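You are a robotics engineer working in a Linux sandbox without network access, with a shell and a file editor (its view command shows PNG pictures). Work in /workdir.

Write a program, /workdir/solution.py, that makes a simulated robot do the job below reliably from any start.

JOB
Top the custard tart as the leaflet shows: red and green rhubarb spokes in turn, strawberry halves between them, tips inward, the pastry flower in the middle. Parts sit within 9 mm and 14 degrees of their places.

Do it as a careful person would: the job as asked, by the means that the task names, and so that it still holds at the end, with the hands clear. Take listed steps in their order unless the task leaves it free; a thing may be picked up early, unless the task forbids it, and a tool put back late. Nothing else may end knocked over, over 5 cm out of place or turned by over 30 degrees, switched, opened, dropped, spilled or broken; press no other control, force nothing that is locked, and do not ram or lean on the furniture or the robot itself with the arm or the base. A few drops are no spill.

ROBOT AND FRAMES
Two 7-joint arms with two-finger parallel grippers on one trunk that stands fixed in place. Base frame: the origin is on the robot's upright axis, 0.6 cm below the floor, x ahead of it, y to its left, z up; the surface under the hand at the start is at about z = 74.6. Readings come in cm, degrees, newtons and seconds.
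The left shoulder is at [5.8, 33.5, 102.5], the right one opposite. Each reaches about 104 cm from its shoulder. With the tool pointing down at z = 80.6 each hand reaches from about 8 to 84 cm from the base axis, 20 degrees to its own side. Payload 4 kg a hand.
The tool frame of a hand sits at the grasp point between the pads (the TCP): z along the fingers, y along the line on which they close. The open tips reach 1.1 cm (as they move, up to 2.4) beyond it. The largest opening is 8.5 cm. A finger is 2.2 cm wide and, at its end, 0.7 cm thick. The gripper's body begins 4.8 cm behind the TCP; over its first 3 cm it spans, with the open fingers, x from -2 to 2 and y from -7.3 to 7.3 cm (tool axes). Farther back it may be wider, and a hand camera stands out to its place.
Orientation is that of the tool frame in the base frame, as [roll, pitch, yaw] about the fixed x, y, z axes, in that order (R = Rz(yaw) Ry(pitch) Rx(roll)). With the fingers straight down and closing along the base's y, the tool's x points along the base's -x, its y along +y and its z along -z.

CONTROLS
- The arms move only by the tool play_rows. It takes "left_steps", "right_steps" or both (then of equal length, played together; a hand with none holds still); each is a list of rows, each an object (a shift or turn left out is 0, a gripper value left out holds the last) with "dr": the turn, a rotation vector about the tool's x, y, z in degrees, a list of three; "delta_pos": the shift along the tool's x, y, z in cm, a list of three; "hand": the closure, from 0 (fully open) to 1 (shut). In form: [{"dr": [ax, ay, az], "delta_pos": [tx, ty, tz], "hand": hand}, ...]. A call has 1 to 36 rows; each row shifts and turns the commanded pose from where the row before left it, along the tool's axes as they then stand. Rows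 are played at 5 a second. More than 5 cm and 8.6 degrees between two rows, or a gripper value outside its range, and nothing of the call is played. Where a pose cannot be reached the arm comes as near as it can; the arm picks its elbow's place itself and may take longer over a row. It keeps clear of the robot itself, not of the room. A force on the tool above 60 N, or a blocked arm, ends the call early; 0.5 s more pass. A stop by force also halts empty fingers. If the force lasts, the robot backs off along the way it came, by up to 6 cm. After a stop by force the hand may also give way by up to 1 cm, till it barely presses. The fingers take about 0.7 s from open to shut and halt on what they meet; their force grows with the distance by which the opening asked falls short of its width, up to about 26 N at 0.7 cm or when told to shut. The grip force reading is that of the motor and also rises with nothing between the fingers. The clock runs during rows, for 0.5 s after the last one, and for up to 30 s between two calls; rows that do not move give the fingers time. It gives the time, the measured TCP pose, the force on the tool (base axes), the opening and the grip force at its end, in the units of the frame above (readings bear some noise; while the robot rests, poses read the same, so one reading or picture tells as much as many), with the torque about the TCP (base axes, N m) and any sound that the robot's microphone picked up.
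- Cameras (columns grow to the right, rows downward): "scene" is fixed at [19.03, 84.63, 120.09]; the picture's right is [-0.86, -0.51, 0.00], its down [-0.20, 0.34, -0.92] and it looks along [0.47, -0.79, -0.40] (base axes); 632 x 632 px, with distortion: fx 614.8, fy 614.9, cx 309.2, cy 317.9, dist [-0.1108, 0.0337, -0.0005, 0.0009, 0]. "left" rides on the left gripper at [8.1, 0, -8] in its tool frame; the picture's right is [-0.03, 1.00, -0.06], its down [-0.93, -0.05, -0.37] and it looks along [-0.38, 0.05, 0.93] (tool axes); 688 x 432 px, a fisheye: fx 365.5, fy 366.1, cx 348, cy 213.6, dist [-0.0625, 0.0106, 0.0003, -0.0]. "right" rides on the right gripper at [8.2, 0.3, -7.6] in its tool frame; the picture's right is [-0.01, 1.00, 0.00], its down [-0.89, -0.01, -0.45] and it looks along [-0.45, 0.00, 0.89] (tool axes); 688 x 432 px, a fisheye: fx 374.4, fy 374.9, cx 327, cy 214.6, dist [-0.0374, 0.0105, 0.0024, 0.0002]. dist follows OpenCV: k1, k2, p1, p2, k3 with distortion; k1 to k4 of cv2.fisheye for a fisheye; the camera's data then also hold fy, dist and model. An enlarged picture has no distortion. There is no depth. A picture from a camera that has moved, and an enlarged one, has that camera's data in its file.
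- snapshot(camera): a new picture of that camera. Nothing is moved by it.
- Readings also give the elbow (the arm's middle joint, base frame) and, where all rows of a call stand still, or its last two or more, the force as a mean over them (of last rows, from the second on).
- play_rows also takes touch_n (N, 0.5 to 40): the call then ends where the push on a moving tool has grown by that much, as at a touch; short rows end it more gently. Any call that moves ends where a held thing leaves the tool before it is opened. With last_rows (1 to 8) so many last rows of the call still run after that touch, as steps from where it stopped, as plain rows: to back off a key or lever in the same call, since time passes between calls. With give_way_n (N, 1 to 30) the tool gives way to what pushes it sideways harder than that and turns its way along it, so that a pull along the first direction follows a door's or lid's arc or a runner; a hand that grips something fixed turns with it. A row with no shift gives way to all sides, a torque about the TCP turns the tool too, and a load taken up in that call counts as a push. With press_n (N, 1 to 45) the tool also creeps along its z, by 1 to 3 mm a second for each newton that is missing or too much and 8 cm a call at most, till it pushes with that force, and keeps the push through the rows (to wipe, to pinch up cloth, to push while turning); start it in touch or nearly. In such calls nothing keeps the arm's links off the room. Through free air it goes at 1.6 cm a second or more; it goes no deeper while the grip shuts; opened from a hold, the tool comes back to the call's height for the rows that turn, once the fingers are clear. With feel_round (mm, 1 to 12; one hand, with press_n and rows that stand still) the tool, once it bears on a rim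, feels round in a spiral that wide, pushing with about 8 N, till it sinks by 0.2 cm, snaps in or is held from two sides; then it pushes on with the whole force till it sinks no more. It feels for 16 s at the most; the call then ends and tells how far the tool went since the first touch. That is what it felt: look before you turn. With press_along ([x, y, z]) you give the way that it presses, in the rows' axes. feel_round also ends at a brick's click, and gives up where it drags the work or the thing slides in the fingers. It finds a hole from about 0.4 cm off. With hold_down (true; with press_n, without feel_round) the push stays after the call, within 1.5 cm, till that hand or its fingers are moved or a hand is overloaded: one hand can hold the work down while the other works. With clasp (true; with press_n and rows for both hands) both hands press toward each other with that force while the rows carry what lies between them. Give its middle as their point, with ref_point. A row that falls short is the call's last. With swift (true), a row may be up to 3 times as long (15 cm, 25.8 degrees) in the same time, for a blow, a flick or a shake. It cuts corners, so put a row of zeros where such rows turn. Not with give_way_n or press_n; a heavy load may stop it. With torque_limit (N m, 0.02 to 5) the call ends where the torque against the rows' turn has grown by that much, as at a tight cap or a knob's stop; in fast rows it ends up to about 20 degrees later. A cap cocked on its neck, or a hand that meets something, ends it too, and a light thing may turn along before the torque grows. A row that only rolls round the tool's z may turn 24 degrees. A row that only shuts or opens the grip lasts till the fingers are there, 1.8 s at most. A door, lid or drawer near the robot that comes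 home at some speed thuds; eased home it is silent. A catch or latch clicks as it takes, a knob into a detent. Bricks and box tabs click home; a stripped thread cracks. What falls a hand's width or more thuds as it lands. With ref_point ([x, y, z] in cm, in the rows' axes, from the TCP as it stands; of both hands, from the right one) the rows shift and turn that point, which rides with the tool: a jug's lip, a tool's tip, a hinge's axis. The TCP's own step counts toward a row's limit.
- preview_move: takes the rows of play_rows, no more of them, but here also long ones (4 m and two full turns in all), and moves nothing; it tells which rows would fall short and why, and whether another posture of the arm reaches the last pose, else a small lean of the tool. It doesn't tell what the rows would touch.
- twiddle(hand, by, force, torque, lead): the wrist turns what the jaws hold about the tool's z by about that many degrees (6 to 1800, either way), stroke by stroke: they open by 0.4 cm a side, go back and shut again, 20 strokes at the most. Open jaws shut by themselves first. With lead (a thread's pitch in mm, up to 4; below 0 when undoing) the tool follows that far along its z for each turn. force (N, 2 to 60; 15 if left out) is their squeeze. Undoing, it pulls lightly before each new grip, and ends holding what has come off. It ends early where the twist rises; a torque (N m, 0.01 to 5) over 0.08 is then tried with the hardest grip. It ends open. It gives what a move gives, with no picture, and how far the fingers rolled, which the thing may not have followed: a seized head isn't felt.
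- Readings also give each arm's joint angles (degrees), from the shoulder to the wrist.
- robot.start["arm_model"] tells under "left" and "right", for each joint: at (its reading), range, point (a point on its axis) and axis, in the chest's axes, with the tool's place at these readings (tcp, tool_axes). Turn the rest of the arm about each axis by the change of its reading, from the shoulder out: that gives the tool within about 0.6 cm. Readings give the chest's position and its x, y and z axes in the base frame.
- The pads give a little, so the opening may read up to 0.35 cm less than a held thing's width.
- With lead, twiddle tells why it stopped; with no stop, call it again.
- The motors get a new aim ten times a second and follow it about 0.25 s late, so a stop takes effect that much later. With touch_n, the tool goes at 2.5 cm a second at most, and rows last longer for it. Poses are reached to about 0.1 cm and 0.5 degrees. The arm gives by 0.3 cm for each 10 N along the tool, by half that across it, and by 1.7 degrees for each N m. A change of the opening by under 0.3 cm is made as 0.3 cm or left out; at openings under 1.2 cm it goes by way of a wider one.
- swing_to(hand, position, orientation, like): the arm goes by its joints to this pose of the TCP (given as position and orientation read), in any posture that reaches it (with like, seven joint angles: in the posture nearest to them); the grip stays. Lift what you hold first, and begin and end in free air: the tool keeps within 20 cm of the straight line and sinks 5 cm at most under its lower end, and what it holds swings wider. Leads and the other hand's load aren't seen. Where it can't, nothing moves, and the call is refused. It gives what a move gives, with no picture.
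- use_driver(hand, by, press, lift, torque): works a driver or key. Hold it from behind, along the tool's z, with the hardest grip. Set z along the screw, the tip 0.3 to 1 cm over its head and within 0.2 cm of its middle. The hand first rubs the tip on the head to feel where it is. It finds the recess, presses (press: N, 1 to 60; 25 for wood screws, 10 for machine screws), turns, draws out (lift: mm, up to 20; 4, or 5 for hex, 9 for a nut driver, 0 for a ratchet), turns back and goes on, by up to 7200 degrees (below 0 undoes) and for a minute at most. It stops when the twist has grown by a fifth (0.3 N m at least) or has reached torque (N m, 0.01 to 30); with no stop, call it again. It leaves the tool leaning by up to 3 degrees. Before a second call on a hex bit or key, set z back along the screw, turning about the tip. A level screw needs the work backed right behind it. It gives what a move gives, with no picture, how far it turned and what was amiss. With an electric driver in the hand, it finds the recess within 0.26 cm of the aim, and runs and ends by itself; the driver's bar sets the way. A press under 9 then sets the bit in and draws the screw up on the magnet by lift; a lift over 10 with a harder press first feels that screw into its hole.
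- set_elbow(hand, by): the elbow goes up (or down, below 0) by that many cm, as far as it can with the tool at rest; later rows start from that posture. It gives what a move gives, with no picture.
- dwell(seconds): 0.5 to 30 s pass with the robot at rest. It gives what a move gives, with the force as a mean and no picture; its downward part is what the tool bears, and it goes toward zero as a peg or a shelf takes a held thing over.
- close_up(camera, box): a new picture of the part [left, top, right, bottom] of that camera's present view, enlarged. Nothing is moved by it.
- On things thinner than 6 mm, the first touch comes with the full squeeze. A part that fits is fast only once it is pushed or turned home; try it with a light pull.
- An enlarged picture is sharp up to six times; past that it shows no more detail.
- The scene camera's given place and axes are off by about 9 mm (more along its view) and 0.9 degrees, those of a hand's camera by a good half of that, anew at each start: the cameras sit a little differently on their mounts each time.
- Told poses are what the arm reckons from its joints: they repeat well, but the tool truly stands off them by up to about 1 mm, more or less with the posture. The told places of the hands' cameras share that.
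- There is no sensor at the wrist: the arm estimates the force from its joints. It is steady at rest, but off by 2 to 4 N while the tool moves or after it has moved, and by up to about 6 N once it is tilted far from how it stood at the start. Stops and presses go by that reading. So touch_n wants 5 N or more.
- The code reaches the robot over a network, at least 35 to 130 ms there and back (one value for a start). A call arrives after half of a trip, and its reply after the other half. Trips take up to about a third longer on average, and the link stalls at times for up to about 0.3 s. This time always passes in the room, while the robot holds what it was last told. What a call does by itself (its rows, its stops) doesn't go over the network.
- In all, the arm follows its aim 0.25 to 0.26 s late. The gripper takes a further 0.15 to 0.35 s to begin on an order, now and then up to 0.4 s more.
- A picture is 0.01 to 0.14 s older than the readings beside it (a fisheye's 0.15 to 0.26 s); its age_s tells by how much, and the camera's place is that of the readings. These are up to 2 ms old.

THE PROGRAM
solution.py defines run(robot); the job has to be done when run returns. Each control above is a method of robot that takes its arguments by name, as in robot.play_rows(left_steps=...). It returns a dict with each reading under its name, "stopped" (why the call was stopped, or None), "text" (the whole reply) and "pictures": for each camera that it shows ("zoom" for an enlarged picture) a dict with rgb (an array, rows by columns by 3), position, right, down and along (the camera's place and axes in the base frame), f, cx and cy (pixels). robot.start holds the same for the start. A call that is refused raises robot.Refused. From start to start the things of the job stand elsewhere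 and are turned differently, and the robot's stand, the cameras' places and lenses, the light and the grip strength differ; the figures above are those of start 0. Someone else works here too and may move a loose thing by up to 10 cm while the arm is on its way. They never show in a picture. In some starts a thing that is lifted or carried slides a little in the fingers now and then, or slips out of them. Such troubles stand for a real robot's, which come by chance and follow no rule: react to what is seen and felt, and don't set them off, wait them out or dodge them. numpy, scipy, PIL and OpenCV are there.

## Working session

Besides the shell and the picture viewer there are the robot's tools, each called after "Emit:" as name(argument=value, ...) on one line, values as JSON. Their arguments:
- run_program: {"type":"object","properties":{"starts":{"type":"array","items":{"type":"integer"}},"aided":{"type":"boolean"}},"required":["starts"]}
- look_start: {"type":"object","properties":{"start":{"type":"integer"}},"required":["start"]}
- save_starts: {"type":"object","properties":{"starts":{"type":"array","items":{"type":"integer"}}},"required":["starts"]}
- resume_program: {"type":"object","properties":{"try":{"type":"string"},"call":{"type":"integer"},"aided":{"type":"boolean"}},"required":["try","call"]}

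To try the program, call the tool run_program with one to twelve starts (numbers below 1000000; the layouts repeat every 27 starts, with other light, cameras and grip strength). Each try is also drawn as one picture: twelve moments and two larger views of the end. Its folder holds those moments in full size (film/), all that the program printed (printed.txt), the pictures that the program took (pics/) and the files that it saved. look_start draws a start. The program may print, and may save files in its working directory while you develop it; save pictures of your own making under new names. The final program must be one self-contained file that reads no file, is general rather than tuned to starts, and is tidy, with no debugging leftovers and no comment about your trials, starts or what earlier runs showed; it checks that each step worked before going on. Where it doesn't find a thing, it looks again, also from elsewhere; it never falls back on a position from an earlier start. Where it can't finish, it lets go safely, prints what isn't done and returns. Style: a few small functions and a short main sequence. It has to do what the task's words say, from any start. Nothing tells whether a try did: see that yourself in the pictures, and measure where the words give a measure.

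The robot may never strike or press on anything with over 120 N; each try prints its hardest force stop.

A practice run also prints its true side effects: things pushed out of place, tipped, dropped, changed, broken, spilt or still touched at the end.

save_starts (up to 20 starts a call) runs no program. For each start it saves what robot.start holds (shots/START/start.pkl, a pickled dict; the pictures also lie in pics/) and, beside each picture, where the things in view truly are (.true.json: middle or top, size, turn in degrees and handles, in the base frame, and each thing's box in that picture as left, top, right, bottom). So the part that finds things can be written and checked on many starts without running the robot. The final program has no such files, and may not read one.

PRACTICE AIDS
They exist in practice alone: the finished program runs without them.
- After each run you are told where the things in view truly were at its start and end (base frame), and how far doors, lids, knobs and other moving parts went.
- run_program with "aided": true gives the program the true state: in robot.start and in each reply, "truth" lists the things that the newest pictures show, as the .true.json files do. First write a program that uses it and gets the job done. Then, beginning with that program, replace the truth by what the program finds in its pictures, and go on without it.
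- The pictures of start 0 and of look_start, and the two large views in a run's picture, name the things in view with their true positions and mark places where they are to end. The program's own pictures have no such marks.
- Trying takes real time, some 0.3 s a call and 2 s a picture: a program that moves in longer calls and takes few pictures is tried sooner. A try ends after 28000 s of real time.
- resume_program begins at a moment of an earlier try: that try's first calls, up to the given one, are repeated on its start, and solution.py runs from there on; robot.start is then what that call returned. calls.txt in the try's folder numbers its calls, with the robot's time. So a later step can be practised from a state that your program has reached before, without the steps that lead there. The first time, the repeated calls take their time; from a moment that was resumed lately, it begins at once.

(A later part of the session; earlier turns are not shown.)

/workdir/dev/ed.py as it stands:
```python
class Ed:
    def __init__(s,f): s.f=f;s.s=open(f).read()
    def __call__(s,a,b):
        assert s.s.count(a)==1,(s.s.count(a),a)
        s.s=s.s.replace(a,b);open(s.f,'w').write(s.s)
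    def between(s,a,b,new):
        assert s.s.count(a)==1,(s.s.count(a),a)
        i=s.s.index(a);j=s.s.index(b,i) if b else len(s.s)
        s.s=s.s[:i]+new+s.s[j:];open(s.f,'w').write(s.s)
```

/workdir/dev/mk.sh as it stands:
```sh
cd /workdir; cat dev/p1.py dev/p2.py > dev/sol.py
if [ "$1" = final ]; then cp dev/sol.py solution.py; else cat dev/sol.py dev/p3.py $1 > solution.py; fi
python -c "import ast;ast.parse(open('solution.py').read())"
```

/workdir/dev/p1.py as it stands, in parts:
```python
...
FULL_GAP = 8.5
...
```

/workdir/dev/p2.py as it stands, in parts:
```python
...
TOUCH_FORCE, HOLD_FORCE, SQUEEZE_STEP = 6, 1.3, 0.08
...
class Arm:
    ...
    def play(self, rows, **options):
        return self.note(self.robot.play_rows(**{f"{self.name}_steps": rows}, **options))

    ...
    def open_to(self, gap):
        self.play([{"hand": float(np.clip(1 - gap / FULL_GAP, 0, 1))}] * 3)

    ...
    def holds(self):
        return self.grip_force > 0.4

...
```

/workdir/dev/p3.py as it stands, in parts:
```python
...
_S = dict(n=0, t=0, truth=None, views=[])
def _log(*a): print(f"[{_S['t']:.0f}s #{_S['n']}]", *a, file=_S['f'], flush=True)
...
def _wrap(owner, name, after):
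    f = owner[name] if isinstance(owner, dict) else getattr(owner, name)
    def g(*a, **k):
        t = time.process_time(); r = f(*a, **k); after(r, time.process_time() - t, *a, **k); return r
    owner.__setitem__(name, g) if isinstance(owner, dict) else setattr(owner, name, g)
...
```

```bash
cd /workdir; python - <<'E'
import sys;sys.path.insert(0,'dev')
from ed import Ed
e=Ed('dev/p2.py')
e("TOUCH_FORCE, HOLD_FORCE, SQUEEZE_STEP = 6, 1.3, 0.08\n","TOUCH_FORCE, FEEL_FORCE, HOLD_FORCE = 6, 0.35, 1.3           # newtons: on the tool; between the fingers\n")
e.between("    def open_to(self, gap):","    def holds(self):",'''    def open_to(self, gap):
        self.play([{"hand": float(np.clip(1 - gap / FULL_GAP, 0, 1))}])

    def squeeze(self, width):
        """Feel for a part's sides, then close from there by the least step; false if the fingers meet nothing."""
        for gap in np.arange(width + 0.1, width - 0.75, -0.05):
            self.open_to(gap + 0.45)                    # the jaws make no small moves, so each step takes a run-up
            self.open_to(gap)
            if self.grip_force > FEEL_FORCE:
                self.open_to(gap - 0.33)
                if self.grip_force > HOLD_FORCE:
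                    return True
        return False

''')
e=Ed('dev/p3.py')
e("*_S['g'][-5::2]))","*[x for x in _S['g'][1:] if float(x.split('/')[1]) > .25]))")
e("_wrap(Arm, 'lower', lambda r, dt, a, tool, **k: _log(","_wrap(Arm, 'lower', lambda r, dt, a, tool, **k: _S['g'].clear() or _log(")
E
sh dev/mk.sh; grep -v 'locate\|rim\|  part' runs/009_start10/log.txt | sed -n 1,150p | cut -c1-190
```

```text
[49s #18]  lower None err [-0.04 -0.   -0.07] gap 2.76 F 0.0
[51s #19] NOTE play_rows stopped in row 4 (left hand): the force on the tool changed by as much as was asked
[54s #21] NOTE play_rows stopped in row 8 (left hand): the force on the tool changed by as much as was asked
[55s #22]  lower 76.35 err [-0.03 -0.01  2.96] gap 2.76 F 0.2
[148s #63] table 73.97 tart [68.65  8.99 75.97] y4 t0 leaflet [85.06 13.92 73.97] y1 t0 boards 2 [array([ 0.61,  0.1 , -0.13]), array([-0.16,  0.43, -0.66])] 30s
[148s #63] MOVE right pas c0.1 w4.6 part [ 74.24 -22.26  74.77] y4 t0 pick [ 74.26 -22.17  77.2 ] y-108 t7 drop [68.56  8.95 78.4 ] y27 t7 1.2s
[193s #67]  confirm 1 pas shift [-0.03 -0.01] y0 mis 0.010 
[198s #69]  lower None err [0.04 0.03 0.03] gap 5.4 F 0.1
[215s #81]  squeeze True 4.6 gap 4.2 F 2.2 4.36>4.39/0.8 4.28>4.32/0.6 4.20>4.20/2.2
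[229s #87]  lower None err [0.02 0.09 0.02] gap 4.2 F 1.7
[235s #92]  confirm 1 pas shift [0.08 0.01] y-1 mis 0.020 
[235s #92] MOVE right red c0.0 w1.8 part [ 56.88 -16.31  74.77] y-8 t0 pick [ 56.88 -16.31  77.35] y172 t0 drop [62.26  8.5  78.55] y-176 t0 2.0s
[248s #96]  confirm 1 red shift [-0.18  0.04] y-0 mis 0.018 vs-true [-0.1   0.02 -0.03] y-0 T0
[254s #98]  lower None err [-0.02  0.04  0.07] gap 2.57 F 0.0
[260s #102]  squeeze True 1.8 gap 1.73 F 1.7 2.60>2.57/0.1 1.80>1.75/0.0 1.72>1.73/1.7
[270s #108]  lower None err [ 0.09  0.02 -0.06] gap 1.73 F 1.8
[276s #113]  confirm 1 red shift [0.08 0.04] y1 mis 0.030 vs-true [-0.16  0.04 -0.03] y-0 T0
[276s #113] MOVE left red c0.1 w1.8 part [72.18 33.18 74.77] y88 t0 pick [72.18 33.18 77.35] y-92 t0 drop [68.16 15.37 78.55] y94 t0 1.6s
[296s #119]  confirm 1 red shift [-0.01 -0.06] y0 mis 0.028 vs-true [-0.02  0.02 -0.03] y1 T0
[302s #121]  lower None err [-0.04  0.01 -0.12] gap 2.64 F 0.1
[310s #127] NOTE play_rows stopped in row 3 (left hand): the held thing left the tool
[316s #131] NOTE play_rows stopped in row 3 (left hand): the held thing left the tool
[316s #131]  squeeze True 1.8 gap 2.04 F 1.8 1.64>2.52/0.1 1.56>1.61/0.3 1.48>2.04/1.8
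[323s #135] PICK FAILED
[351s #149]   NEW red [72.11 33.16 74.77] y88 t0 0 0.118 vs-true [ 0.01  0.06 -0.03] y1 T0
[351s #149] MOVE left red c0.2 w1.8 part [72.11 33.16 74.77] y88 t0 pick [72.11 33.16 77.35] y88 t0 drop [69.13  2.61 78.55] y94 t0 1.8s
[359s #153]  LOST 1 red shift [-0.    0.05] y-1 mis 0.126 vs-true [ 0.    0.11 -0.03] y0 T0
[359s #153] PICK FAILED
[388s #167]   NEW red [72.08 33.15 74.77] y87 t0 0 0.117 vs-true [-0.02  0.05 -0.03] y-0 T0
[388s #167] MOVE left red c2.2 w1.8 part [72.08 33.15 74.77] y87 t0 pick [72.08 33.15 77.35] y-93 t0 drop [69.13  2.61 78.55] y-86 t0 1.7s
[396s #171]  LOST 1 red shift [-0.04 -0.11] y1 mis 0.130 vs-true [-0.05 -0.06 -0.03] y1 T0
[402s #173]  lower None err [ 0.06  0.04 -0.04] gap 2.64 F 0.1
[416s #183]  squeeze True 1.8 gap 1.49 F 2.1 1.64>1.63/0.2 1.56>1.51/0.0 1.48>1.49/2.1
[426s #189]  lower None err [ 0.02 -0.15  0.02] gap 1.49 F 1.5
[432s #194]  LOST 1 red shift [-0.   -0.26] y0 mis 0.139 vs-true [-0.07 -0.05 -0.03] y1 T0
[432s #194] PUT FAILED
[462s #208]   NEW red [68.5   2.38 76.93] y94 t97 97 0.085 vs-true [-0.01  0.03  0.14] y-0 T0
[462s #208] RELAY left red c14.1 w5.8 part [68.5   2.38 76.93] y94 t97 pick [69.04  2.62 78.58] y4 t9 drop [48.89 10.22 76.34] y-90 t56 1.1s
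[473s #212]  confirm 1 red shift [-0.08 -0.06] y0 mis 0.152 vs-true [-0.09 -0.04  0.14] y0 T0
[478s #214]  lower None err [ 0.07 -0.09  0.  ] gap 6.6 F 0.2
[486s #220]  squeeze True 5.8 gap 5.71 F 2.0 5.80>5.83/1.0 5.72>5.76/1.3 5.64>5.71/2.0
[505s #226]  lower None err [-0.01 -0.07  0.08] gap 5.71 F 2.1
[510s #231]  LOST 1 red shift [-0.19 -0.68] y1 mis 0.121 vs-true [-0.   -0.27 -0.03] y0 T98
[510s #231] PUT FAILED
[539s #245]   NEW red [48.53  7.97 74.93] y1 t97 97 0.078 vs-true [0.02 0.07 0.14] y-0 T98
[539s #245] RELAY left red c6.0 w5.8 part [78.84 44.52 73.89] y-14 t11 pick [78.82 44.48 75.96] y76 t14 drop [48.98 17.   76.34] y180 t21 1.5s
[548s #249]  confirm 1 red shift [ 0.03 -0.08] y1 mis 0.047 vs-true [-0.01 -0.04 -0.13] y1 T0
[554s #251]  lower None err [-0.02  0.02 -0.01] gap 6.6 F 0.0
[560s #255]  squeeze True 5.8 gap 5.69 F 2.5 6.60>6.60/0.0 5.80>5.81/0.1 5.72>5.69/2.5
[582s #261]  lower None err [ 0.04 -0.06 -0.03] gap 5.69 F 2.2
[588s #266]  confirm 1 red shift [-0.09 -0.1 ] y2 mis 0.021 vs-true [-0.01  0.01 -0.03] y-0 T0
[588s #266] MOVE left red c0.0 w1.8 part [48.59 16.91 73.97] y92 t0 pick [48.59 16.91 76.55] y-88 t0 drop [69.18  2.63 78.55] y-86 t0 1.5s
[598s #270]  confirm 1 red shift [-0.02 -0.12] y-0 mis 0.026 vs-true [-0.03 -0.1  -0.03] y-0 T0
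[604s #272]  lower None err [ 0.04 -0.09  0.06] gap 2.57 F 0.0
[612s #278]  squeeze True 1.8 gap 1.73 F 1.9 1.80>1.75/0.0 1.72>1.75/0.0 1.64>1.73/1.9
[624s #284]  lower None err [ 0.04  0.01 -0.03] gap 1.73 F 1.7
[630s #289]  confirm 1 red shift [0.  0.1] y0 mis 0.033 vs-true [-0.02 -0.07 -0.03] y-0 T0
[630s #289] RELAY left red c6.6 w5.8 part [48.53  7.97 74.93] y1 t97 pick [48.52  8.68 76.34] y91 t21 drop [48.69 18.22 76.13] y-90 t56 1.1s
[642s #293]  LOST 1 red shift [0.07 0.1 ] y-1 mis 0.072 vs-true [0.09 0.16 0.14] y-1 T98
[642s #293] PICK FAILED
[670s #307]   NEW red [48.56  7.97 74.93] y1 t97 97 0.077 vs-true [0.05 0.07 0.14] y-0 T98
[670s #307] RELAY left red c7.4 w1.8 part [80.21 30.64 74.42] y110 t6 pick [80.5  29.82 76.97] y-70 t21 drop [48.68 16.46 76.78] y-90 t28 1.1s
[678s #311]  confirm 1 red shift [-0.02 -0.1 ] y-0 mis 0.035 vs-true [-0.09 -0.03  0.02] y-0 T12
[684s #313]  lower None err [0.01 0.01 0.04] gap 2.64 F 0.2
[690s #317]  squeeze True 1.8 gap 1.8 F 2.0 2.60>2.64/0.0 1.80>1.85/0.1 1.72>1.80/2.0
[701s #321]  lower None err [ 0.05 -0.02 -0.01] gap 1.8 F 1.6
[707s #326]  confirm 1 red shift [-0.04 -0.1 ] y1 mis 0.021 vs-true [-0.06  0.01 -0.03] y-0 T0
[707s #326] MOVE left red c0.1 w1.8 part [48.64 16.91 73.97] y91 t0 pick [48.64 17.04 76.67] y-89 t7 drop [74.95  9.49 78.67] y4 t7 0.9s
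[713s #330]  confirm 1 red shift [ 0.02 -0.05] y-0 mis 0.027 vs-true [-0.03 -0.04 -0.03] y-0 T0
[719s #332]  lower None err [-0.05 -0.03 -0.05] gap 2.69 F 0.1
[728s #338]  squeeze True 1.8 gap 1.73 F 2.7 1.80>1.75/0.1 1.72>1.75/0.1 1.64>1.73/2.7
[742s #344]  lower None err [-0.08 -0.04 -0.05] gap 1.73 F 2.0
[747s #349]  confirm 1 red shift [-0.05 -0.09] y-1 mis 0.053 vs-true [ 0.02  0.01 -0.03] y-0 T0
[747s #349] RELAY left red c8.6 w5.8 part [48.56  7.97 74.93] y1 t97 pick [48.55  8.68 76.34] y91 t21 drop [48.69 18.22 76.13] y-90 t56 0.5s
[755s #353]  LOST 1 red shift [0.01 0.09] y-1 mis 0.072 vs-true [0.07 0.16 0.14] y-1 T98
[755s #353] PICK FAILED
[782s #367]   NEW red [48.57  7.96 74.93] y1 t97 97 0.071 vs-true [0.06 0.05 0.14] y-0 T98
[782s #367] RELAY left red c9.9 w5.8 part [48.57  7.96 74.93] y1 t97 pick [48.56  8.98 76.31] y-89 t42 drop [47.82 16.3  76.67] y-150 t35 0.5s
[790s #371]  confirm 1 red shift [-0.08 -0.06] y0 mis 0.034 vs-true [-0.02 -0.01  0.14] y-0 T98
[795s #373]  lower None err [-0.05 -0.07 -0.06] gap 6.6 F 0.0
[804s #379]  squeeze True 5.8 gap 5.71 F 2.6 5.80>5.81/0.1 5.72>5.76/1.1 5.64>5.71/2.6
[821s #385]  lower None err [ 0.07  0.01 -0.06] gap 5.69 F 2.1
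[827s #390]  LOST 1 red shift [0.02 0.27] y-2 mis 0.054 vs-true [ 0.01  0.08 -0.03] y-1 T0
[827s #390] PUT FAILED
[855s #404]   NEW red [48.67 17.21 73.97] y122 t0 0 0.121 vs-true [-0.03  0.01 -0.03] y-0 T0
[855s #404] MOVE left red c0.0 w1.8 part [48.67 17.21 73.97] y122 t0 pick [48.67 17.21 76.55] y-58 t0 drop [68.2  15.39 78.55] y94 t0 0.5s
[870s #408]  LOST 1 red shift [-0.01 -0.09] y1 mis 0.128 vs-true [-0.03 -0.08 -0.03] y0 T0
[870s #408] PICK FAILED
[900s #422]   NEW red [48.64 17.19 73.97] y120 t0 0 0.132 vs-true [-0.06 -0.01 -0.03] y-2 T0
[900s #422] MOVE left red c0.0 w1.8 part [48.64 17.19 73.97] y120 t0 pick [48.64 17.19 76.55] y120 t0 drop [68.2  15.39 78.55] y-86 t0 0.5s
[906s #426]  LOST 1 red shift [-0.02  0.1 ] y2 mis 0.123 vs-true [-0.08  0.09 -0.03] y-0 T0
[906s #426] PICK FAILED
[933s #440]   NEW red [48.65 17.2  73.97] y121 t0 0 0.138 vs-true [-0.05 -0.   -0.03] y-1 T0
[933s #440] MOVE left red c2.0 w1.8 part [48.65 17.2  73.97] y121 t0 pick [48.65 17.2  76.55] y-59 t0 drop [68.2  15.39 78.55] y94 t0 0.5s
[944s #444]  LOST 1 red shift [ 0.   -0.09] y1 mis 0.131 vs-true [-0.04 -0.09 -0.03] y0 T0
[950s #446]  lower None err [0.01 0.02 0.08] gap 2.59 F 0.1
[967s #458]  squeeze True 1.8 gap 1.49 F 2.5 1.56>1.61/0.1 1.48>1.49/0.4 1.40>1.49/2.5
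[983s #464]  lower None err [0.01 0.04 0.  ] gap 1.49 F 2.7
[989s #469]  LOST 1 red shift [0.03 0.1 ] y-1 mis 0.168 vs-true [ 0.03  0.09 -0.03] y-1 T0
[989s #469] PUT FAILED
[1042s #496]   NEW red [67.55 15.32 76.93] y95 t97 97 0.091 vs-true [ 0.04 -0.02  0.14] y0 T0
[1042s #496] RELAY left red c15.7 w5.8 part [67.55 15.32 76.93] y95 t97 pick [68.17 15.38 78.28] y5 t14 drop [48.84 10.07 76.34] y-90 t56 0.5s
[1052s #500]  confirm 1 red shift [-0.17 -0.04] y-1 mis 0.161 vs-true [-0.13 -0.05  0.14] y-1 T0
[1058s #502]  lower None err [0.11 0.01 0.03] gap 6.65 F 0.1
[1063s #506]  squeeze True 5.8 gap 5.76 F 1.8 6.60>6.65/0.0 5.80>5.83/0.1 5.72>5.76/1.8
[1081s #512]  lower None err [ 0.03 -0.01  0.05] gap 5.76 F 0.3
[1087s #517]  LOST 1 red shift [0.18 0.42] y-3 mis 0.192 vs-true [-0.33 -1.76 -0.03] y0 T96
[1087s #517] PUT FAILED
[1115s #531]   NEW red [49.26 11.82 74.93] y172 t97 97 0.094 vs-true [-0.03 -0.07  0.14] y0 T96
[1115s #531] RELAY left red c8.6 w5.8 part [49.26 11.82 74.93] y172 t97 pick [49.17 11.11 76.34] y-98 t21 drop [49.15  2.15 76.34] y-120 t56 0.5s
[1130s #535]  LOST 1 red shift [-0.02 -0.09] y-0 mis 0.075 vs-true [-0.04 -0.16  0.14] y0 T96
[1130s #535] PICK FAILED
[1159s #549]   NEW red [49.26 11.83 74.93] y-8 t97 97 0.088 vs-true [-0.03 -0.06  0.14] y0 T96
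[1159s #549] RELAY left red c10.6 w5.8 part [49.26 11.83 74.93] y-8 t97 pick [49.16 11.13 76.34] y-98 t21 drop [49.15  2.15 76.34] y-120 t56 0.5s
[1173s #553]  LOST 1 red shift [-0.02 -0.1 ] y0 mis 0.073 vs-true [-0.06 -0.15  0.14] y1 T96
[1173s #553] PICK FAILED
[1203s #567]   NEW red [49.21 11.27 73.97] y-8 t0 0 0.139 vs-true [ 0.01  0.07 -0.03] y0 T96
[1203s #567] MOVE left red c0.0 w1.8 part [49.21 11.27 73.97] y-8 t0 pick [49.21 11.27 76.55] y172 t0 drop [68.21 15.41 78.55] y94 t0 0.5s
[1222s #571]  LOST 1 red shift [0.   0.01] y-0 mis 0.130 vs-true [ 0.01  0.08 -0.03] y-0 T96
[1228s #573]  lower None err [-0.03 -0.    0.01] gap 2.59 F 0.1
[1248s #587]  squeeze True 1.8 gap 1.39 F 2.4 1.48>1.49/0.0 1.40>1.44/0.9 1.32>1.39/2.4
[1270s #593]  lower None err [-0.02 -0.05  0.05] gap 1.39 F 3.3
[1276s #598]  confirm 1 red shift [-0.05 -0.07] y-2 mis 0.167 vs-true [-0.05  0.04 -0.03] y-1 T96
[1276s #598] MOVE left gre c0.0 w1.8 part [59.04 34.85 74.77] y155 t0 pick [59.04 34.85 77.35] y-25 t0 drop [72.86 13.88 78.55] y49 t0 2.5s
[1289s #602]  confirm 1 gre shift [ 0.01 -0.03] y-0 mis 0.025 vs-true [ 0.05 -0.08 -0.03] y-0 T0
[1294s #604]  lower None err [-0.06  0.02  0.  ] gap 2.59 F 0.0
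[1300s #608]  squeeze True 1.8 gap 1.73 F 1.7 2.60>2.59/0.1 1.80>1.80/0.0 1.72>1.73/1.7
[1313s #614]  lower None err [ 0.05 -0.   -0.08] gap 1.73 F 1.4
[1319s #619]  confirm 1 gre shift [0.13 0.01] y0 mis 0.021 vs-true [ 0.09  0.09 -0.03] y0 T0
[1319s #619] MOVE left gre c0.0 w1.8 part [67.15 35.72 74.77] y153 t0 pick [67.15 35.72 77.35] y-27 t0 drop [63.83 13.2  78.55] y139 t0 1.9s
[1329s #623]  confirm 1 gre shift [ 0.03 -0.07] y-0 mis 0.026 vs-true [ 0.08 -0.05 -0.03] y-0 T0
[1334s #625]  lower None err [0.   0.02 0.04] gap 2.64 F 0.0
[1342s #631]  squeeze True 1.8 gap 1.73 F 2.4 1.80>1.80/0.1 1.72>1.75/0.8 1.64>1.73/2.4
[1360s #637]  lower None err [-0.01  0.01  0.02] gap 1.73 F 2.6
[1366s #642]  confirm 1 gre shift [0.02 0.02] y0 mis 0.028 vs-true [-0.04  0.12 -0.03] y1 T0
[1366s #642] MOVE left gre c0.1 w1.8 part [54.13 30.73 74.77] y97 t0 pick [54.12 30.85 77.47] y-83 t7 drop [73.45  4.94 78.67] y-41 t7 1.3s
[1383s #646]  confirm 1 gre shift [-0.03 -0.06] y-1 mis 0.029 vs-true [-0.1  -0.13 -0.03] y-0 T0
[1389s #648]  lower None err [-0.01 -0.11 -0.06] gap 2.59 F 0.1
[1394s #652]  squeeze True 1.8 gap 1.75 F 1.4 2.60>2.59/0.1 1.80>1.80/0.1 1.72>1.75/1.4
[1406s #658]  lower None err [-0.04  0.03  0.04] gap 1.75 F 1.2
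[1412s #663]  confirm 1 gre shift [-0.19  0.05] y1 mis 0.021 vs-true [-0.05 -0.09 -0.03] y0 T0
[1412s #663] MOVE left gre c4.4 w5.8 part [60.11 24.93 73.97] y3 t0 pick [59.91 24.79 76.66] y-87 t15 drop [64.55  4.41 78.66] y139 t15 0.7s
[1419s #667]  confirm 1 gre shift [0.02 0.01] y0 mis 0.042 vs-true [-0.07  0.04 -0.03] y1 T0
[1425s #669]  lower None err [ 0.08  0.   -0.07] gap 6.6 F 0.1
[1430s #673]  squeeze True 5.8 gap 5.76 F 2.1 6.60>6.65/0.0 5.80>5.83/0.2 5.72>5.76/2.1
[1449s #679]  lower None err [-0. -0.  0.] gap 5.76 F 1.5
[1455s #684]  confirm 1 gre shift [0.04 0.05] y-0 mis 0.020 vs-true [ 0.06  0.02 -0.03] y-0 T0
[1455s #684] MOVE right str c2.3 w2.8 part [ 56.54 -12.17  74.77] y-107 t0 pick [ 56.65 -11.81  77.42] y73 t7 drop [66.03  0.92 78.62] y-108 t7 4.0s
[1476s #690]  confirm 1 str shift [0.01 0.04] y-3 mis 0.019 vs-true [-0.05  0.08  0.01] y-0 T0
[1481s #692]  lower None err [ 0.02 -0.03  0.04] gap 3.6 F 0.0
```

Emit:
run_program(starts=[29,30,50,51,53,31], aided=true)

```text
start 29: the program ran to its end; ended at 1316 s after 766 calls; force stops 0; side effects: none; picture: runs/018_start29/film.png
truly, at the start (base frame, cm): custard tart middle [66.2, 2.7, 74.7], turned -92.0 degrees; red rhubarb stick middle [72.2, 20.4, 74.9], turned 93.0 degrees; green rhubarb stick middle [63.9, 32.5, 74.9], turned -67.0 degrees; red rhubarb stick middle [50.2, 26.3, 74.1], turned 77.0 degrees; green rhubarb stick middle [66.5, 21.4, 74.9], turned 102.0 degrees; red rhubarb stick middle [69.2, 26.5, 74.9], turned -16.0 degrees; green rhubarb stick middle [59.4, 38.9, 74.4], turned -13.0 degrees; red rhubarb stick middle [73.7, 39.4, 74.5], turned 133.0 degrees; green rhubarb stick middle [55.3, 29.6, 74.9], turned 42.0 degrees; strawberry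 half middle [74.5, -18.2, 74.9], turned 114.0 degrees; strawberry half middle [52.4, -15.7, 74.1], turned -36.0 degrees; strawberry half middle [58.7, -27.1, 74.9], turned 145.0 degrees; strawberry half middle [60.3, -21.1, 74.9], turned -60.0 degrees; strawberry half middle [79.3, -19.3, 74.9], turned 41.0 degrees; strawberry half middle [58.8, -16.6, 74.9], turned 24.0 degrees; strawberry half middle [66.7, -14.2, 74.9], turned -103.0 degrees
truly, at the end (base frame, cm): custard tart middle [66.2, 2.7, 74.7], turned -92.0 degrees; red rhubarb stick middle [66.1, -3.8, 76.1], turned 90.0 degrees; green rhubarb stick middle [70.7, 6.8, 76.1], turned 43.0 degrees; red rhubarb stick middle [66.6, 8.9, 76.1], turned -96.0 degrees; green rhubarb stick middle [61.8, 7.1, 76.1], turned -43.0 degrees; red rhubarb stick middle [72.5, 2.3, 76.1], turned -3.0 degrees; green rhubarb stick middle [70.5, -1.9, 76.1], turned 133.0 degrees; red rhubarb stick middle [59.9, 3.1, 76.1], turned -4.0 degrees; green rhubarb stick middle [61.4, -1.5, 76.1], turned 41.0 degrees; strawberry half middle [73.8, 5.3, 76.1], turned -162.0 degrees; strawberry half middle [69.6, 10.0, 76.1], turned -117.0 degrees; strawberry half middle [63.5, 10.3, 76.1], turned -71.0 degrees; strawberry half middle [58.8, 6.1, 76.1], turned -27.0 degrees; strawberry half middle [69.0, -5.0, 76.1], turned 111.0 degrees; strawberry half middle [58.5, -0.2, 76.1], turned 17.0 degrees; strawberry half middle [73.6, -0.7, 76.1], turned 153.0 degrees
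The tart is topped.

start 30: the program ran to its end; ended at 3667 s after 1702 calls; force stops 0; side effects: none; picture: runs/018_start30/film.png
truly, at the start (base frame, cm): custard tart middle [66.5, 4.0, 74.4], turned -102.0 degrees; red rhubarb stick middle [60.9, 24.4, 74.5], turned -116.0 degrees; green rhubarb stick middle [66.0, 34.6, 74.5], turned 99.0 degrees; red rhubarb stick middle [79.9, 23.5, 74.5], turned 78.0 degrees; green rhubarb stick middle [66.5, 26.0, 74.5], turned 77.0 degrees; red rhubarb stick middle [81.3, 37.1, 74.3], turned -155.0 degrees; green rhubarb stick middle [71.1, 21.4, 74.5], turned -43.0 degrees; red rhubarb stick middle [83.9, 27.7, 74.5], turned 47.0 degrees; green rhubarb stick middle [71.8, 34.2, 74.5], turned -165.0 degrees; strawberry half middle [53.9, -14.4, 74.3], turned -139.0 degrees; strawberry half middle [59.2, -26.9, 74.6], turned -75.0 degrees; strawberry half middle [55.7, -33.1, 74.6], turned -163.0 degrees; strawberry half middle [62.3, -29.8, 74.6], turned 172.0 degrees; strawberry half middle [78.0, -22.0, 74.6], turned -103.0 degrees; strawberry half middle [76.7, -15.7, 74.6], turned 168.0 degrees; strawberry half middle [56.6, -17.6, 74.6], turned 89.0 degrees
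truly, at the end (base frame, cm): custard tart middle [66.5, 4.0, 74.4], turned -102.0 degrees; red rhubarb stick middle [60.2, 4.0, 75.7], turned 179.0 degrees; green rhubarb stick middle [70.7, -0.6, 75.7], turned 133.0 degrees; red rhubarb stick middle [73.0, 3.9, 75.7], turned 0.0 degrees; green rhubarb stick middle [62.3, 8.8, 75.7], turned -48.0 degrees; red rhubarb stick middle [66.9, 10.1, 75.7], turned 87.0 degrees; green rhubarb stick middle [61.6, -0.2, 75.7], turned -139.0 degrees; red rhubarb stick middle [66.1, -2.5, 75.7], turned -92.0 degrees; green rhubarb stick middle [71.1, 8.3, 75.7], turned 44.0 degrees; strawberry half middle [69.2, -3.8, 75.8], turned 109.0 degrees; strawberry half middle [62.9, -3.4, 75.8], turned 61.0 degrees; strawberry half middle [63.6, 11.6, 75.8], turned -72.0 degrees; strawberry half middle [47.3, 7.3, 73.7], turned 36.0 degrees; strawberry half middle [62.2, 5.9, 75.8], turned -34.0 degrees; strawberry half middle [73.8, 0.5, 75.8], turned 153.0 degrees; strawberry half middle [59.0, 7.4, 75.8], turned -28.0 degrees
Not done, because no strawberry half was found that could be laid. Not in place: 2 x strawberry half

start 50: the program ran to its end; ended at 1199 s after 655 calls; force stops 0; side effects: none; picture: runs/018_start50/film.png
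truly, at the start (base frame, cm): custard tart middle [60.6, 0.9, 74.8], turned -70.0 degrees; red rhubarb stick middle [60.0, 31.6, 75.0], turned -63.0 degrees; green rhubarb stick middle [65.3, 19.6, 75.0], turned 35.0 degrees; red rhubarb stick middle [66.9, 27.1, 75.0], turned -80.0 degrees; green rhubarb stick middle [58.1, 16.0, 74.2], turned 163.0 degrees; red rhubarb stick middle [75.6, 31.6, 75.0], turned 0.0 degrees; green rhubarb stick middle [81.2, 35.4, 74.6], turned 43.0 degrees; red rhubarb stick middle [56.0, 27.2, 75.0], turned -91.0 degrees; green rhubarb stick middle [76.2, 21.1, 75.0], turned 107.0 degrees; strawberry half middle [57.1, -21.6, 75.0], turned 129.0 degrees; strawberry half middle [52.6, -23.6, 75.0], turned 93.0 degrees; strawberry half middle [52.0, -15.3, 74.8], turned 168.0 degrees; strawberry half middle [53.1, -28.3, 75.0], turned 174.0 degrees; strawberry half middle [62.3, -26.3, 75.0], turned -80.0 degrees; strawberry half middle [58.3, -33.7, 75.0], turned -29.0 degrees; strawberry half middle [72.7, -15.8, 75.0], turned 138.0 degrees
truly, at the end (base frame, cm): custard tart middle [60.6, 0.9, 74.8], turned -70.0 degrees; red rhubarb stick middle [60.9, -5.6, 76.2], turned -86.0 degrees; green rhubarb stick middle [55.9, -3.5, 76.2], turned 42.0 degrees; red rhubarb stick middle [54.4, 0.5, 76.2], turned -176.0 degrees; green rhubarb stick middle [65.4, -3.6, 76.2], turned 139.0 degrees; red rhubarb stick middle [67.1, 1.0, 76.2], turned -178.0 degrees; green rhubarb stick middle [56.0, 5.1, 76.2], turned -43.0 degrees; red rhubarb stick middle [60.4, 7.1, 76.2], turned 93.0 degrees; green rhubarb stick middle [64.9, 5.2, 76.2], turned -135.0 degrees; strawberry half middle [53.0, 3.7, 76.2], turned -24.0 degrees; strawberry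 half middle [68.3, -2.1, 76.2], turned 158.0 degrees; strawberry half middle [57.6, -6.7, 76.2], turned 69.0 degrees; strawberry half middle [63.9, -6.5, 76.2], turned 112.0 degrees; strawberry half middle [67.9, 4.2, 76.2], turned -160.0 degrees; strawberry half middle [57.3, 8.4, 76.2], turned -69.0 degrees; strawberry half middle [63.5, 8.5, 76.2], turned -113.0 degrees
The tart is topped.

start 51: the program ran to its end; ended at 3844 s after 2305 calls; force stops 0; side effects: none; picture: runs/018_start51/film.png
truly, at the start (base frame, cm): custard tart middle [67.2, 6.9, 76.3], turned -88.0 degrees; red rhubarb stick middle [54.4, 31.0, 76.4], turned -78.0 degrees; green rhubarb stick middle [63.9, 25.6, 76.4], turned 142.0 degrees; red rhubarb stick middle [71.8, 24.5, 76.4], turned 1.0 degrees; green rhubarb stick middle [61.8, 34.2, 76.4], turned -9.0 degrees; red rhubarb stick middle [80.7, 37.6, 76.4], turned -36.0 degrees; green rhubarb stick middle [59.2, 41.5, 76.4], turned -120.0 degrees; red rhubarb stick middle [69.5, 40.6, 76.4], turned -2.0 degrees; green rhubarb stick middle [74.7, 32.4, 76.4], turned -142.0 degrees; strawberry half middle [57.3, -9.3, 76.5], turned -73.0 degrees; strawberry half middle [52.5, -16.0, 76.5], turned -173.0 degrees; strawberry half middle [50.4, -12.1, 76.5], turned 78.0 degrees; strawberry half middle [59.5, -13.7, 76.5], turned -87.0 degrees; strawberry half middle [76.1, -15.0, 75.7], turned -112.0 degrees; strawberry half middle [63.5, -20.7, 76.5], turned -17.0 degrees; strawberry half middle [72.4, -10.2, 76.5], turned 38.0 degrees
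truly, at the end (base frame, cm): custard tart middle [67.2, 6.9, 76.3], turned -88.0 degrees; red rhubarb stick middle [67.4, 0.4, 77.6], turned -88.0 degrees; green rhubarb stick middle [62.4, 11.0, 77.6], turned -41.0 degrees; red rhubarb stick middle [60.7, 6.5, 77.6], turned 5.0 degrees; green rhubarb stick middle [71.5, 11.5, 77.6], turned -132.0 degrees; red rhubarb stick middle [73.4, 7.1, 77.6], turned 4.0 degrees; green rhubarb stick middle [62.8, 2.1, 77.6], turned -133.0 degrees; red rhubarb stick middle [67.0, 13.1, 77.6], turned -89.0 degrees; green rhubarb stick middle [71.7, 2.5, 77.6], turned -42.0 degrees; strawberry half middle [70.0, 14.3, 77.7], turned -114.0 degrees; strawberry half middle [74.6, 10.3, 77.7], turned -157.0 degrees; strawberry half middle [59.5, 9.7, 77.7], turned -24.0 degrees; strawberry half middle [64.1, -1.0, 77.7], turned 69.0 degrees; strawberry half middle [76.5, -18.2, 75.7], turned -79.0 degrees; strawberry half middle [74.7, 4.1, 77.7], turned 158.0 degrees; strawberry half middle [59.8, 3.6, 77.7], turned 29.0 degrees
Not done, because too many moves went wrong. Not in place: 1 x strawberry half

start 53: the program ran to its end; ended at 1392 s after 783 calls; force stops 0; side effects: none; picture: runs/018_start53/film.png
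truly, at the start (base frame, cm): custard tart middle [64.7, 0.2, 74.9], turned -90.0 degrees; red rhubarb stick middle [69.5, 35.5, 74.6], turned 172.0 degrees; green rhubarb stick middle [51.7, 19.4, 75.1], turned -80.0 degrees; red rhubarb stick middle [78.9, 33.4, 74.3], turned 118.0 degrees; green rhubarb stick middle [60.2, 24.0, 75.1], turned -16.0 degrees; red rhubarb stick middle [67.2, 20.8, 75.1], turned 169.0 degrees; green rhubarb stick middle [71.9, 18.5, 75.1], turned 73.0 degrees; red rhubarb stick middle [70.2, 27.1, 75.1], turned -64.0 degrees; green rhubarb stick middle [54.9, 31.5, 75.1], turned -44.0 degrees; strawberry half middle [57.0, -18.6, 75.1], turned 158.0 degrees; strawberry half middle [58.1, -24.0, 75.1], turned -16.0 degrees; strawberry half middle [54.3, -30.2, 75.1], turned 68.0 degrees; strawberry half middle [73.5, -17.0, 75.1], turned 173.0 degrees; strawberry half middle [62.3, -15.7, 75.1], turned -124.0 degrees; strawberry half middle [67.6, -31.9, 75.1], turned 41.0 degrees; strawberry half middle [81.0, -25.4, 74.8], turned -58.0 degrees
truly, at the end (base frame, cm): custard tart middle [64.7, 0.2, 74.9], turned -90.0 degrees; red rhubarb stick middle [70.9, 0.4, 76.3], turned -177.0 degrees; green rhubarb stick middle [69.2, 4.6, 76.3], turned 44.0 degrees; red rhubarb stick middle [64.7, 6.4, 76.3], turned -90.0 degrees; green rhubarb stick middle [60.0, -4.3, 76.3], turned -135.0 degrees; red rhubarb stick middle [58.2, 0.6, 76.3], turned 177.0 degrees; green rhubarb stick middle [69.0, -4.4, 76.3], turned 133.0 degrees; red rhubarb stick middle [64.6, -6.0, 76.3], turned -89.0 degrees; green rhubarb stick middle [60.3, 4.6, 76.3], turned 135.0 degrees; strawberry half middle [72.2, -2.9, 76.3], turned 156.0 degrees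; strawberry half middle [57.2, -2.9, 76.3], turned 20.0 degrees; strawberry half middle [67.6, 7.7, 76.3], turned -114.0 degrees; strawberry half middle [57.0, 3.4, 76.3], turned -23.0 degrees; strawberry half middle [72.0, 3.3, 76.3], turned -156.0 degrees; strawberry half middle [67.7, -7.3, 76.3], turned 112.0 degrees; strawberry half middle [61.4, -7.2, 76.3], turned 61.0 degrees
The tart is topped.

start 31: the program ran to its end; ended at 4235 s after 2218 calls; force stops 0; side effects: none; picture: runs/018_start31/film.png
truly, at the start (base frame, cm): custard tart middle [66.7, 1.5, 74.8], turned -76.0 degrees; red rhubarb stick middle [73.9, 22.7, 75.0], turned -162.0 degrees; green rhubarb stick middle [56.8, 15.0, 75.0], turned 33.0 degrees; red rhubarb stick middle [56.3, 29.9, 75.0], turned 166.0 degrees; green rhubarb stick middle [74.4, 29.1, 75.0], turned 171.0 degrees; red rhubarb stick middle [62.3, 20.3, 75.0], turned 119.0 degrees; green rhubarb stick middle [49.0, 23.1, 74.3], turned -78.0 degrees; red rhubarb stick middle [74.0, 38.9, 74.8], turned -108.0 degrees; green rhubarb stick middle [68.3, 19.6, 75.0], turned 100.0 degrees; strawberry half middle [61.9, -15.3, 75.0], turned -146.0 degrees; strawberry half middle [59.9, -24.9, 75.0], turned 93.0 degrees; strawberry half middle [63.2, -27.8, 75.0], turned 80.0 degrees; strawberry half middle [57.0, -19.1, 74.2], turned -157.0 degrees; strawberry half middle [85.6, -25.6, 74.2], turned -39.0 degrees; strawberry half middle [73.2, -22.2, 75.0], turned 99.0 degrees; strawberry half middle [64.6, -21.0, 75.0], turned 173.0 degrees
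truly, at the end (base frame, cm): custard tart middle [66.7, 1.5, 74.8], turned -76.0 degrees; red rhubarb stick middle [66.4, -4.8, 76.2], turned -92.0 degrees; green rhubarb stick middle [71.0, -3.3, 76.2], turned 134.0 degrees; red rhubarb stick middle [67.2, 7.7, 76.2], turned -92.0 degrees; green rhubarb stick middle [62.3, 6.3, 76.2], turned 133.0 degrees; red rhubarb stick middle [60.5, 2.1, 76.2], turned -7.0 degrees; green rhubarb stick middle [71.5, 5.7, 76.3], turned 40.0 degrees; red rhubarb stick middle [73.1, 1.2, 76.2], turned -1.0 degrees; green rhubarb stick middle [62.0, -2.5, 76.2], turned 38.0 degrees; strawberry half middle [63.0, -5.9, 76.2], turned 63.0 degrees; strawberry half middle [69.3, -6.3, 76.2], turned 107.0 degrees; strawberry half middle [58.9, -1.0, 76.2], turned 17.0 degrees; strawberry half middle [74.5, 4.0, 76.2], turned -164.0 degrees; strawberry half middle [73.8, -2.2, 76.2], turned 151.0 degrees; strawberry half middle [64.0, 9.3, 76.2], turned -72.0 degrees; strawberry half middle [69.5, 9.2, 76.1], turned 105.0 degrees
Not done, because no strawberry half was found that could be laid. Not in place: 2 x strawberry half
```

```bash
cd /workdir; grep -v 'locate\|rim\|  part' runs/018_start30/log.txt | awk '/MOVE right str|MOVE left str|RELAY.* str/{f=1} f' | sed -n 1,125p | cut -c1-200
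```

```text
[682s #343] MOVE right str c2.5 w2.8 part [ 55.72 -33.07  73.81] y-161 t0 pick [ 56.08 -32.94  76.46] y19 t7 drop [63.58 11.94 77.66] y110 t7 3.4s
[697s #349]  confirm 1 str shift [0.04 0.  ] y-2 mis 0.013 vs-true [ 0.06  0.03 -0.05] y1 T0
[702s #351]  lower None err [-0.04  0.04  0.05] gap 3.61 F 0.1
[724s #368]  squeeze True 2.8 gap 2.44 F 7.7 2.60>2.65/0.3 2.55>2.60/2.2 2.22>2.44/7.7
[736s #374]  lower None err [-0.04 -0.01  0.08] gap 2.44 F 7.3
[741s #379]  confirm 1 str shift [-0.03  0.07] y-0 mis 0.025 vs-true [-0.02  0.05 -0.05] y2 T0
[741s #379] MOVE right str c2.6 w2.8 part [ 59.16 -26.88  73.81] y-74 t0 pick [ 59.05 -26.51  76.46] y-74 t7 drop [62.88 -3.81 77.66] y65 t7 2.9s
[755s #383]  confirm 1 str shift [-0.01  0.02] y1 mis 0.021 vs-true [-0.05  0.04 -0.05] y3 T0
[760s #385]  lower None err [0.03 0.02 0.07] gap 3.56 F 0.0
[778s #400]  squeeze True 2.8 gap 2.44 F 7.8 2.60>2.60/0.8 2.27>2.44/7.8
[792s #406]  lower None err [-0.04 -0.    0.04] gap 2.44 F 7.4
[798s #411]  confirm 1 str shift [-0.11 -0.12] y-2 mis 0.037 vs-true [ 0.02 -0.18 -0.05] y2 T0
[798s #411] MOVE right str c2.8 w2.8 part [ 78.03 -21.97  73.81] y-101 t0 pick [ 78.1  -21.59  76.46] y-101 t7 drop [58.76  7.54 77.66] y-25 t7 2.6s
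[811s #415]  confirm 1 str shift [-0.03  0.05] y2 mis 0.027 vs-true [-0.    0.09 -0.05] y4 T0
[816s #417]  lower None err [ 0.03 -0.01 -0.02] gap 3.61 F 0.1
[829s #428]  squeeze True 2.8 gap 2.53 F 6.9 2.70>2.71/0.4 2.37>2.53/6.9
[834s #430] NOTE swing_to stopped (right hand): the held thing left the tool
[834s #430] PUT FAILED
[870s #445]  confirm 4 gre shift [0.25 0.24] y12 mis 0.096 vs-true [-0.04  0.01  0.01] y-1 T0
[1137s #554] MOVE right gre c5.9 w1.8 part [62.35  9.01 75.01] y-33 t0 pick [63.43  8.01 78.3 ] y147 t15 drop [62.96  7.38 78.3 ] y132 t15 0.6s
[1153s #558]  confirm 1 gre shift [-0.02 -0.02] y-2 mis 0.033 vs-true [-0.07  0.09  0.01] y0 T0
[1158s #560] NOTE play_rows stopped in row 14 (right hand): the force on the tool changed by as much as was asked
[1161s #562] NOTE play_rows stopped in row 7 (right hand): the force on the tool changed by as much as was asked
[1162s #563]  lower 78.85 err [-0.08 -0.03  0.7 ] gap 2.55 F 0.1
[1166s #566] PICK FAILED
[1204s #581]   NEW pas [61.41  6.9  75.72] y-20 t50 50 0.116 
[1204s #581]   NEW gre [62.47  9.1  75.01] y-33 t0 0 0.119 vs-true [-0.03 -0.    0.01] y-0 T0
[1256s #607]  confirm 4 pas shift [-0.02  0.31] y-5 mis 0.104 
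[1446s #688] RELAY left pas c17.1 w4.6 part [61.22  7.33 75.72] y-27 t50 pick [60.73  6.52 77.59] y78 t35 drop [47.31  3.8  75.84] y-0 t15 0.2s
[1464s #693]  LOST 1 pas shift [-0.08 -0.39] y-22 mis 0.118 
[1464s #693] PICK FAILED
[1759s #816] MOVE left gre c7.0 w1.8 part [62.48  9.16 75.01] y-32 t0 pick [63.57  8.18 78.3 ] y-32 t15 drop [62.95  7.41 78.3 ] y-48 t15 0.5s
[1774s #821]  confirm 1 gre shift [-0.   -0.06] y-2 mis 0.083 vs-true [-0.02 -0.01  0.01] y-1 T0
[1779s #823]  lower None err [ 0.04 -0.12  0.34] gap 2.55 F 0.0
[1799s #839]  squeeze True 1.8 gap 1.52 F 6.8 1.80>1.84/0.5 1.60>1.56/0.6 1.27>1.52/6.8
[1808s #845]  lower None err [ 0.05 -0.06  0.07] gap 1.52 F 6.5
[1813s #850]  confirm 1 gre shift [-0.03  0.04] y-0 mis 0.047 vs-true [-0.07 -0.01  0.01] y-0 T0
[1813s #850] MOVE right str c2.4 w2.8 part [ 62.34 -29.76  73.81] y173 t0 pick [ 62.72 -29.8   76.46] y-7 t7 drop [58.75  7.54 77.66] y155 t7 2.2s
[1826s #856]  confirm 1 str shift [ 0.02 -0.03] y0 mis 0.012 vs-true [ 0.07  0.01 -0.05] y2 T0
[1831s #858]  lower None err [-0.    0.    0.06] gap 3.63 F 0.0
[1847s #871]  squeeze True 2.8 gap 2.53 F 7.3 2.65>2.69/0.7 2.32>2.53/7.3
[1862s #877] NOTE play_rows stopped in row 9 (right hand): the force on the tool changed by as much as was asked
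[1866s #879]  lower None err [-0.06 -0.    0.23] gap 2.48 F 6.3
[1871s #884]  confirm 1 str shift [ 0.69 -0.45] y-5 mis 0.072 vs-true [ 1.08 -0.57 -0.75] y-1 T33
[1871s #884] MOVE right str c8.4 w2.8 part [59.78  6.93 75.01] y-30 t0 pick [58.51  7.66 78.63] y150 t21 drop [69.74 -5.12 78.63] y-70 t21 1.2s
[1878s #888]  LOST 1 str shift [ 0.56 -0.26] y2 mis 0.119 vs-true [-1.26  0.48  0.05] y6 T172
[1878s #888] PICK FAILED
[1915s #903]   NEW str [58.94  7.29 76.48] y-40 t0 180 0.109 vs-true [ 0.24 -0.2  -0.75] y-11 T33
[2154s #1010] RELAY left str c11.0 w2.8 part [58.93  7.27 76.48] y-28 t0 pick [58.81  7.33 77.78] y-28 t21 drop [47.02  5.1  75.53] y-120 t56 1.2s
[2171s #1015]  LOST 1 str shift [-0.08 -0.06] y-7 mis 0.133 vs-true [ 0.15 -0.29 -0.75] y-6 T33
[2171s #1015] PICK FAILED
[2204s #1029]  confirm 4 gre shift [-0.13 -0.22] y-5 mis 0.077 vs-true [ 0.01 -0.1   0.01] y0 T0
[2204s #1029]   NEW str [58.89  7.32 76.48] y-19 t0 180 0.105 vs-true [ 0.19 -0.18 -0.75] y10 T33
[2446s #1136] RELAY left str c15.0 w2.8 part [59.01  7.24 76.48] y-25 t0 pick [58.34  7.55 78.13] y-25 t21 drop [47.24  5.51 75.53] y-120 t56 1.2s
[2461s #1141]  LOST 1 str shift [-0.16 -0.04] y-10 mis 0.151 vs-true [ 0.14 -0.3  -0.75] y-5 T33
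[2466s #1143]  lower None err [ 0.    0.01 -0.01] gap 3.61 F 0.1
[2483s #1156]  squeeze True 2.8 gap 2.53 F 7.4 2.65>2.69/0.9 2.32>2.53/7.4
[2501s #1162]  lower None err [-0.02 -0.04  0.11] gap 2.53 F 7.8
[2506s #1167]  LOST 1 str shift [0.89 0.84] y29 mis 0.081 vs-true [-0.13 -0.54  0.05] y-144 T168
[2506s #1167] PUT FAILED
[2776s #1288] MOVE right str c2.8 w2.8 part [ 64.4  -24.53  73.81] y-99 t0 pick [ 64.42 -24.4   76.58] y81 t21 drop [74.28  6.74 77.78] y20 t21 2.2s
[2784s #1292]  confirm 1 str shift [0.02 0.03] y-2 mis 0.017 vs-true [ 7.81 -6.89 -0.05] y170 T0
[2789s #1294]  lower None err [ 0.01  0.   -0.01] gap 3.56 F 0.1
[2803s #1305]  squeeze True 2.8 gap 2.53 F 4.9 2.70>2.69/0.8 2.37>2.53/4.9
[2819s #1313]  lower None err [0.02 0.01 0.09] gap 2.53 F 4.8
[2824s #1318]  confirm 1 str shift [ 0.03 -0.06] y-1 mis 0.013 vs-true [10.49 -4.96 -0.05] y-89 T0
[2824s #1318] MOVE right str c2.8 w2.8 part [ 76.75 -15.7   73.81] y170 t0 pick [ 76.89 -15.72  76.58] y-10 t21 drop [74.    0.41 77.78] y-25 t21 1.7s
[2832s #1322]  confirm 1 str shift [ 0.04 -0.  ] y-1 mis 0.012 vs-true [ 0.1  -0.   -0.05] y1 T0
[2838s #1324]  lower None err [ 0.02  0.01 -0.09] gap 3.61 F 0.1
[2856s #1339]  squeeze True 2.8 gap 2.48 F 8.2 2.60>2.65/0.8 2.27>2.48/8.2
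[2866s #1345]  lower None err [ 0.02  0.02 -0.08] gap 2.48 F 8.1
[2871s #1350]  confirm 1 str shift [0.08 0.04] y-1 mis 0.021 vs-true [ 0.16  0.   -0.05] y1 T0
[2871s #1350] MOVE right str c3.6 w2.8 part [ 56.66 -17.59  73.81] y89 t0 pick [ 56.66 -17.97  76.46] y-91 t7 drop [58.76  7.53 77.66] y155 t7 1.3s
[2879s #1354]  confirm 1 str shift [ 0.   -0.04] y1 mis 0.011 vs-true [ 0.07 -0.04 -0.05] y1 T0
[2884s #1356]  lower None err [-0.01  0.07  0.06] gap 3.63 F 0.1
[2900s #1369]  squeeze True 2.8 gap 2.48 F 6.5 2.65>2.65/1.1 2.32>2.48/6.5
[2921s #1375] NOTE play_rows stopped in row 13 (right hand): the force on the tool changed by as much as was asked
[2924s #1377]  lower None err [0.01 0.01 0.1 ] gap 2.48 F 7.4
[2929s #1382]  confirm 1 str shift [-0.06 -0.01] y-1 mis 0.020 vs-true [ 0.05 -0.04 -0.05] y2 T0
[2929s #1382] RELAY right str c12.5 w2.8 part [ 53.92 -14.58  73.56] y-136 t16 pick [ 54.17 -13.85  76.28] y46 t9 drop [46.23  3.89 75.9 ] y-90 t9 0.9s
[2939s #1386]  confirm 1 str shift [ 0.01 -0.04] y-1 mis 0.013 vs-true [ 0.04 -0.02 -0.03] y3 T20
[2945s #1388]  lower None err [0.02 0.06 0.02] gap 3.63 F 0.2
[2966s #1405]  squeeze True 2.8 gap 2.44 F 8.4 2.55>2.55/0.7 2.22>2.44/8.4
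[2982s #1409] NOTE play_rows stopped in row 13 (right hand): the force on the tool changed by as much as was asked
[2985s #1411]  lower None err [-0.02  0.11  0.26] gap 2.39 F 6.4
[2990s #1416]  confirm 1 str shift [-0.  0.] y3 mis 0.014 vs-true [ 0.09  0.01 -0.05] y1 T0
[2990s #1416] MOVE left str c3.0 w2.8 part [46.49  3.92 73.01] y92 t0 pick [46.49  3.78 75.78] y-88 t21 drop [69.32 -3.88 77.78] y-70 t21 0.8s
[3009s #1422]  confirm 1 str shift [-0.04  0.03] y-1 mis 0.016 vs-true [ 0.05  0.04 -0.05] y0 T0
[3015s #1424]  lower None err [0.09 0.06 0.07] gap 3.61 F 0.1
[3038s #1443]  squeeze True 2.8 gap 2.39 F 9.3 2.50>2.53/1.4 2.17>2.39/9.3
[3050s #1449]  lower None err [-0.05  0.06  0.04] gap 2.39 F 8.5
[3055s #1454]  confirm 1 str shift [-0.06 -0.1 ] y1 mis 0.024 vs-true [ 0.02 -0.05 -0.05] y2 T0
[3055s #1454] NO MOVE
[3138s #1494]   NEW pas [47.76  5.37 73.34] y8 t65 65 0.101 
[3354s #1577] NO MOVE
[3405s #1603]  confirm 4 pas shift [-0.53 -0.04] y-20 mis 0.132 
[3432s #1616]  LOST 4 pas shift [1.28 1.18] y12 mis 0.155 
[3658s #1700] NO MOVE
[3667s #1701] END open 2 max [ 3.2  20.55] fail 6 real 2899
```

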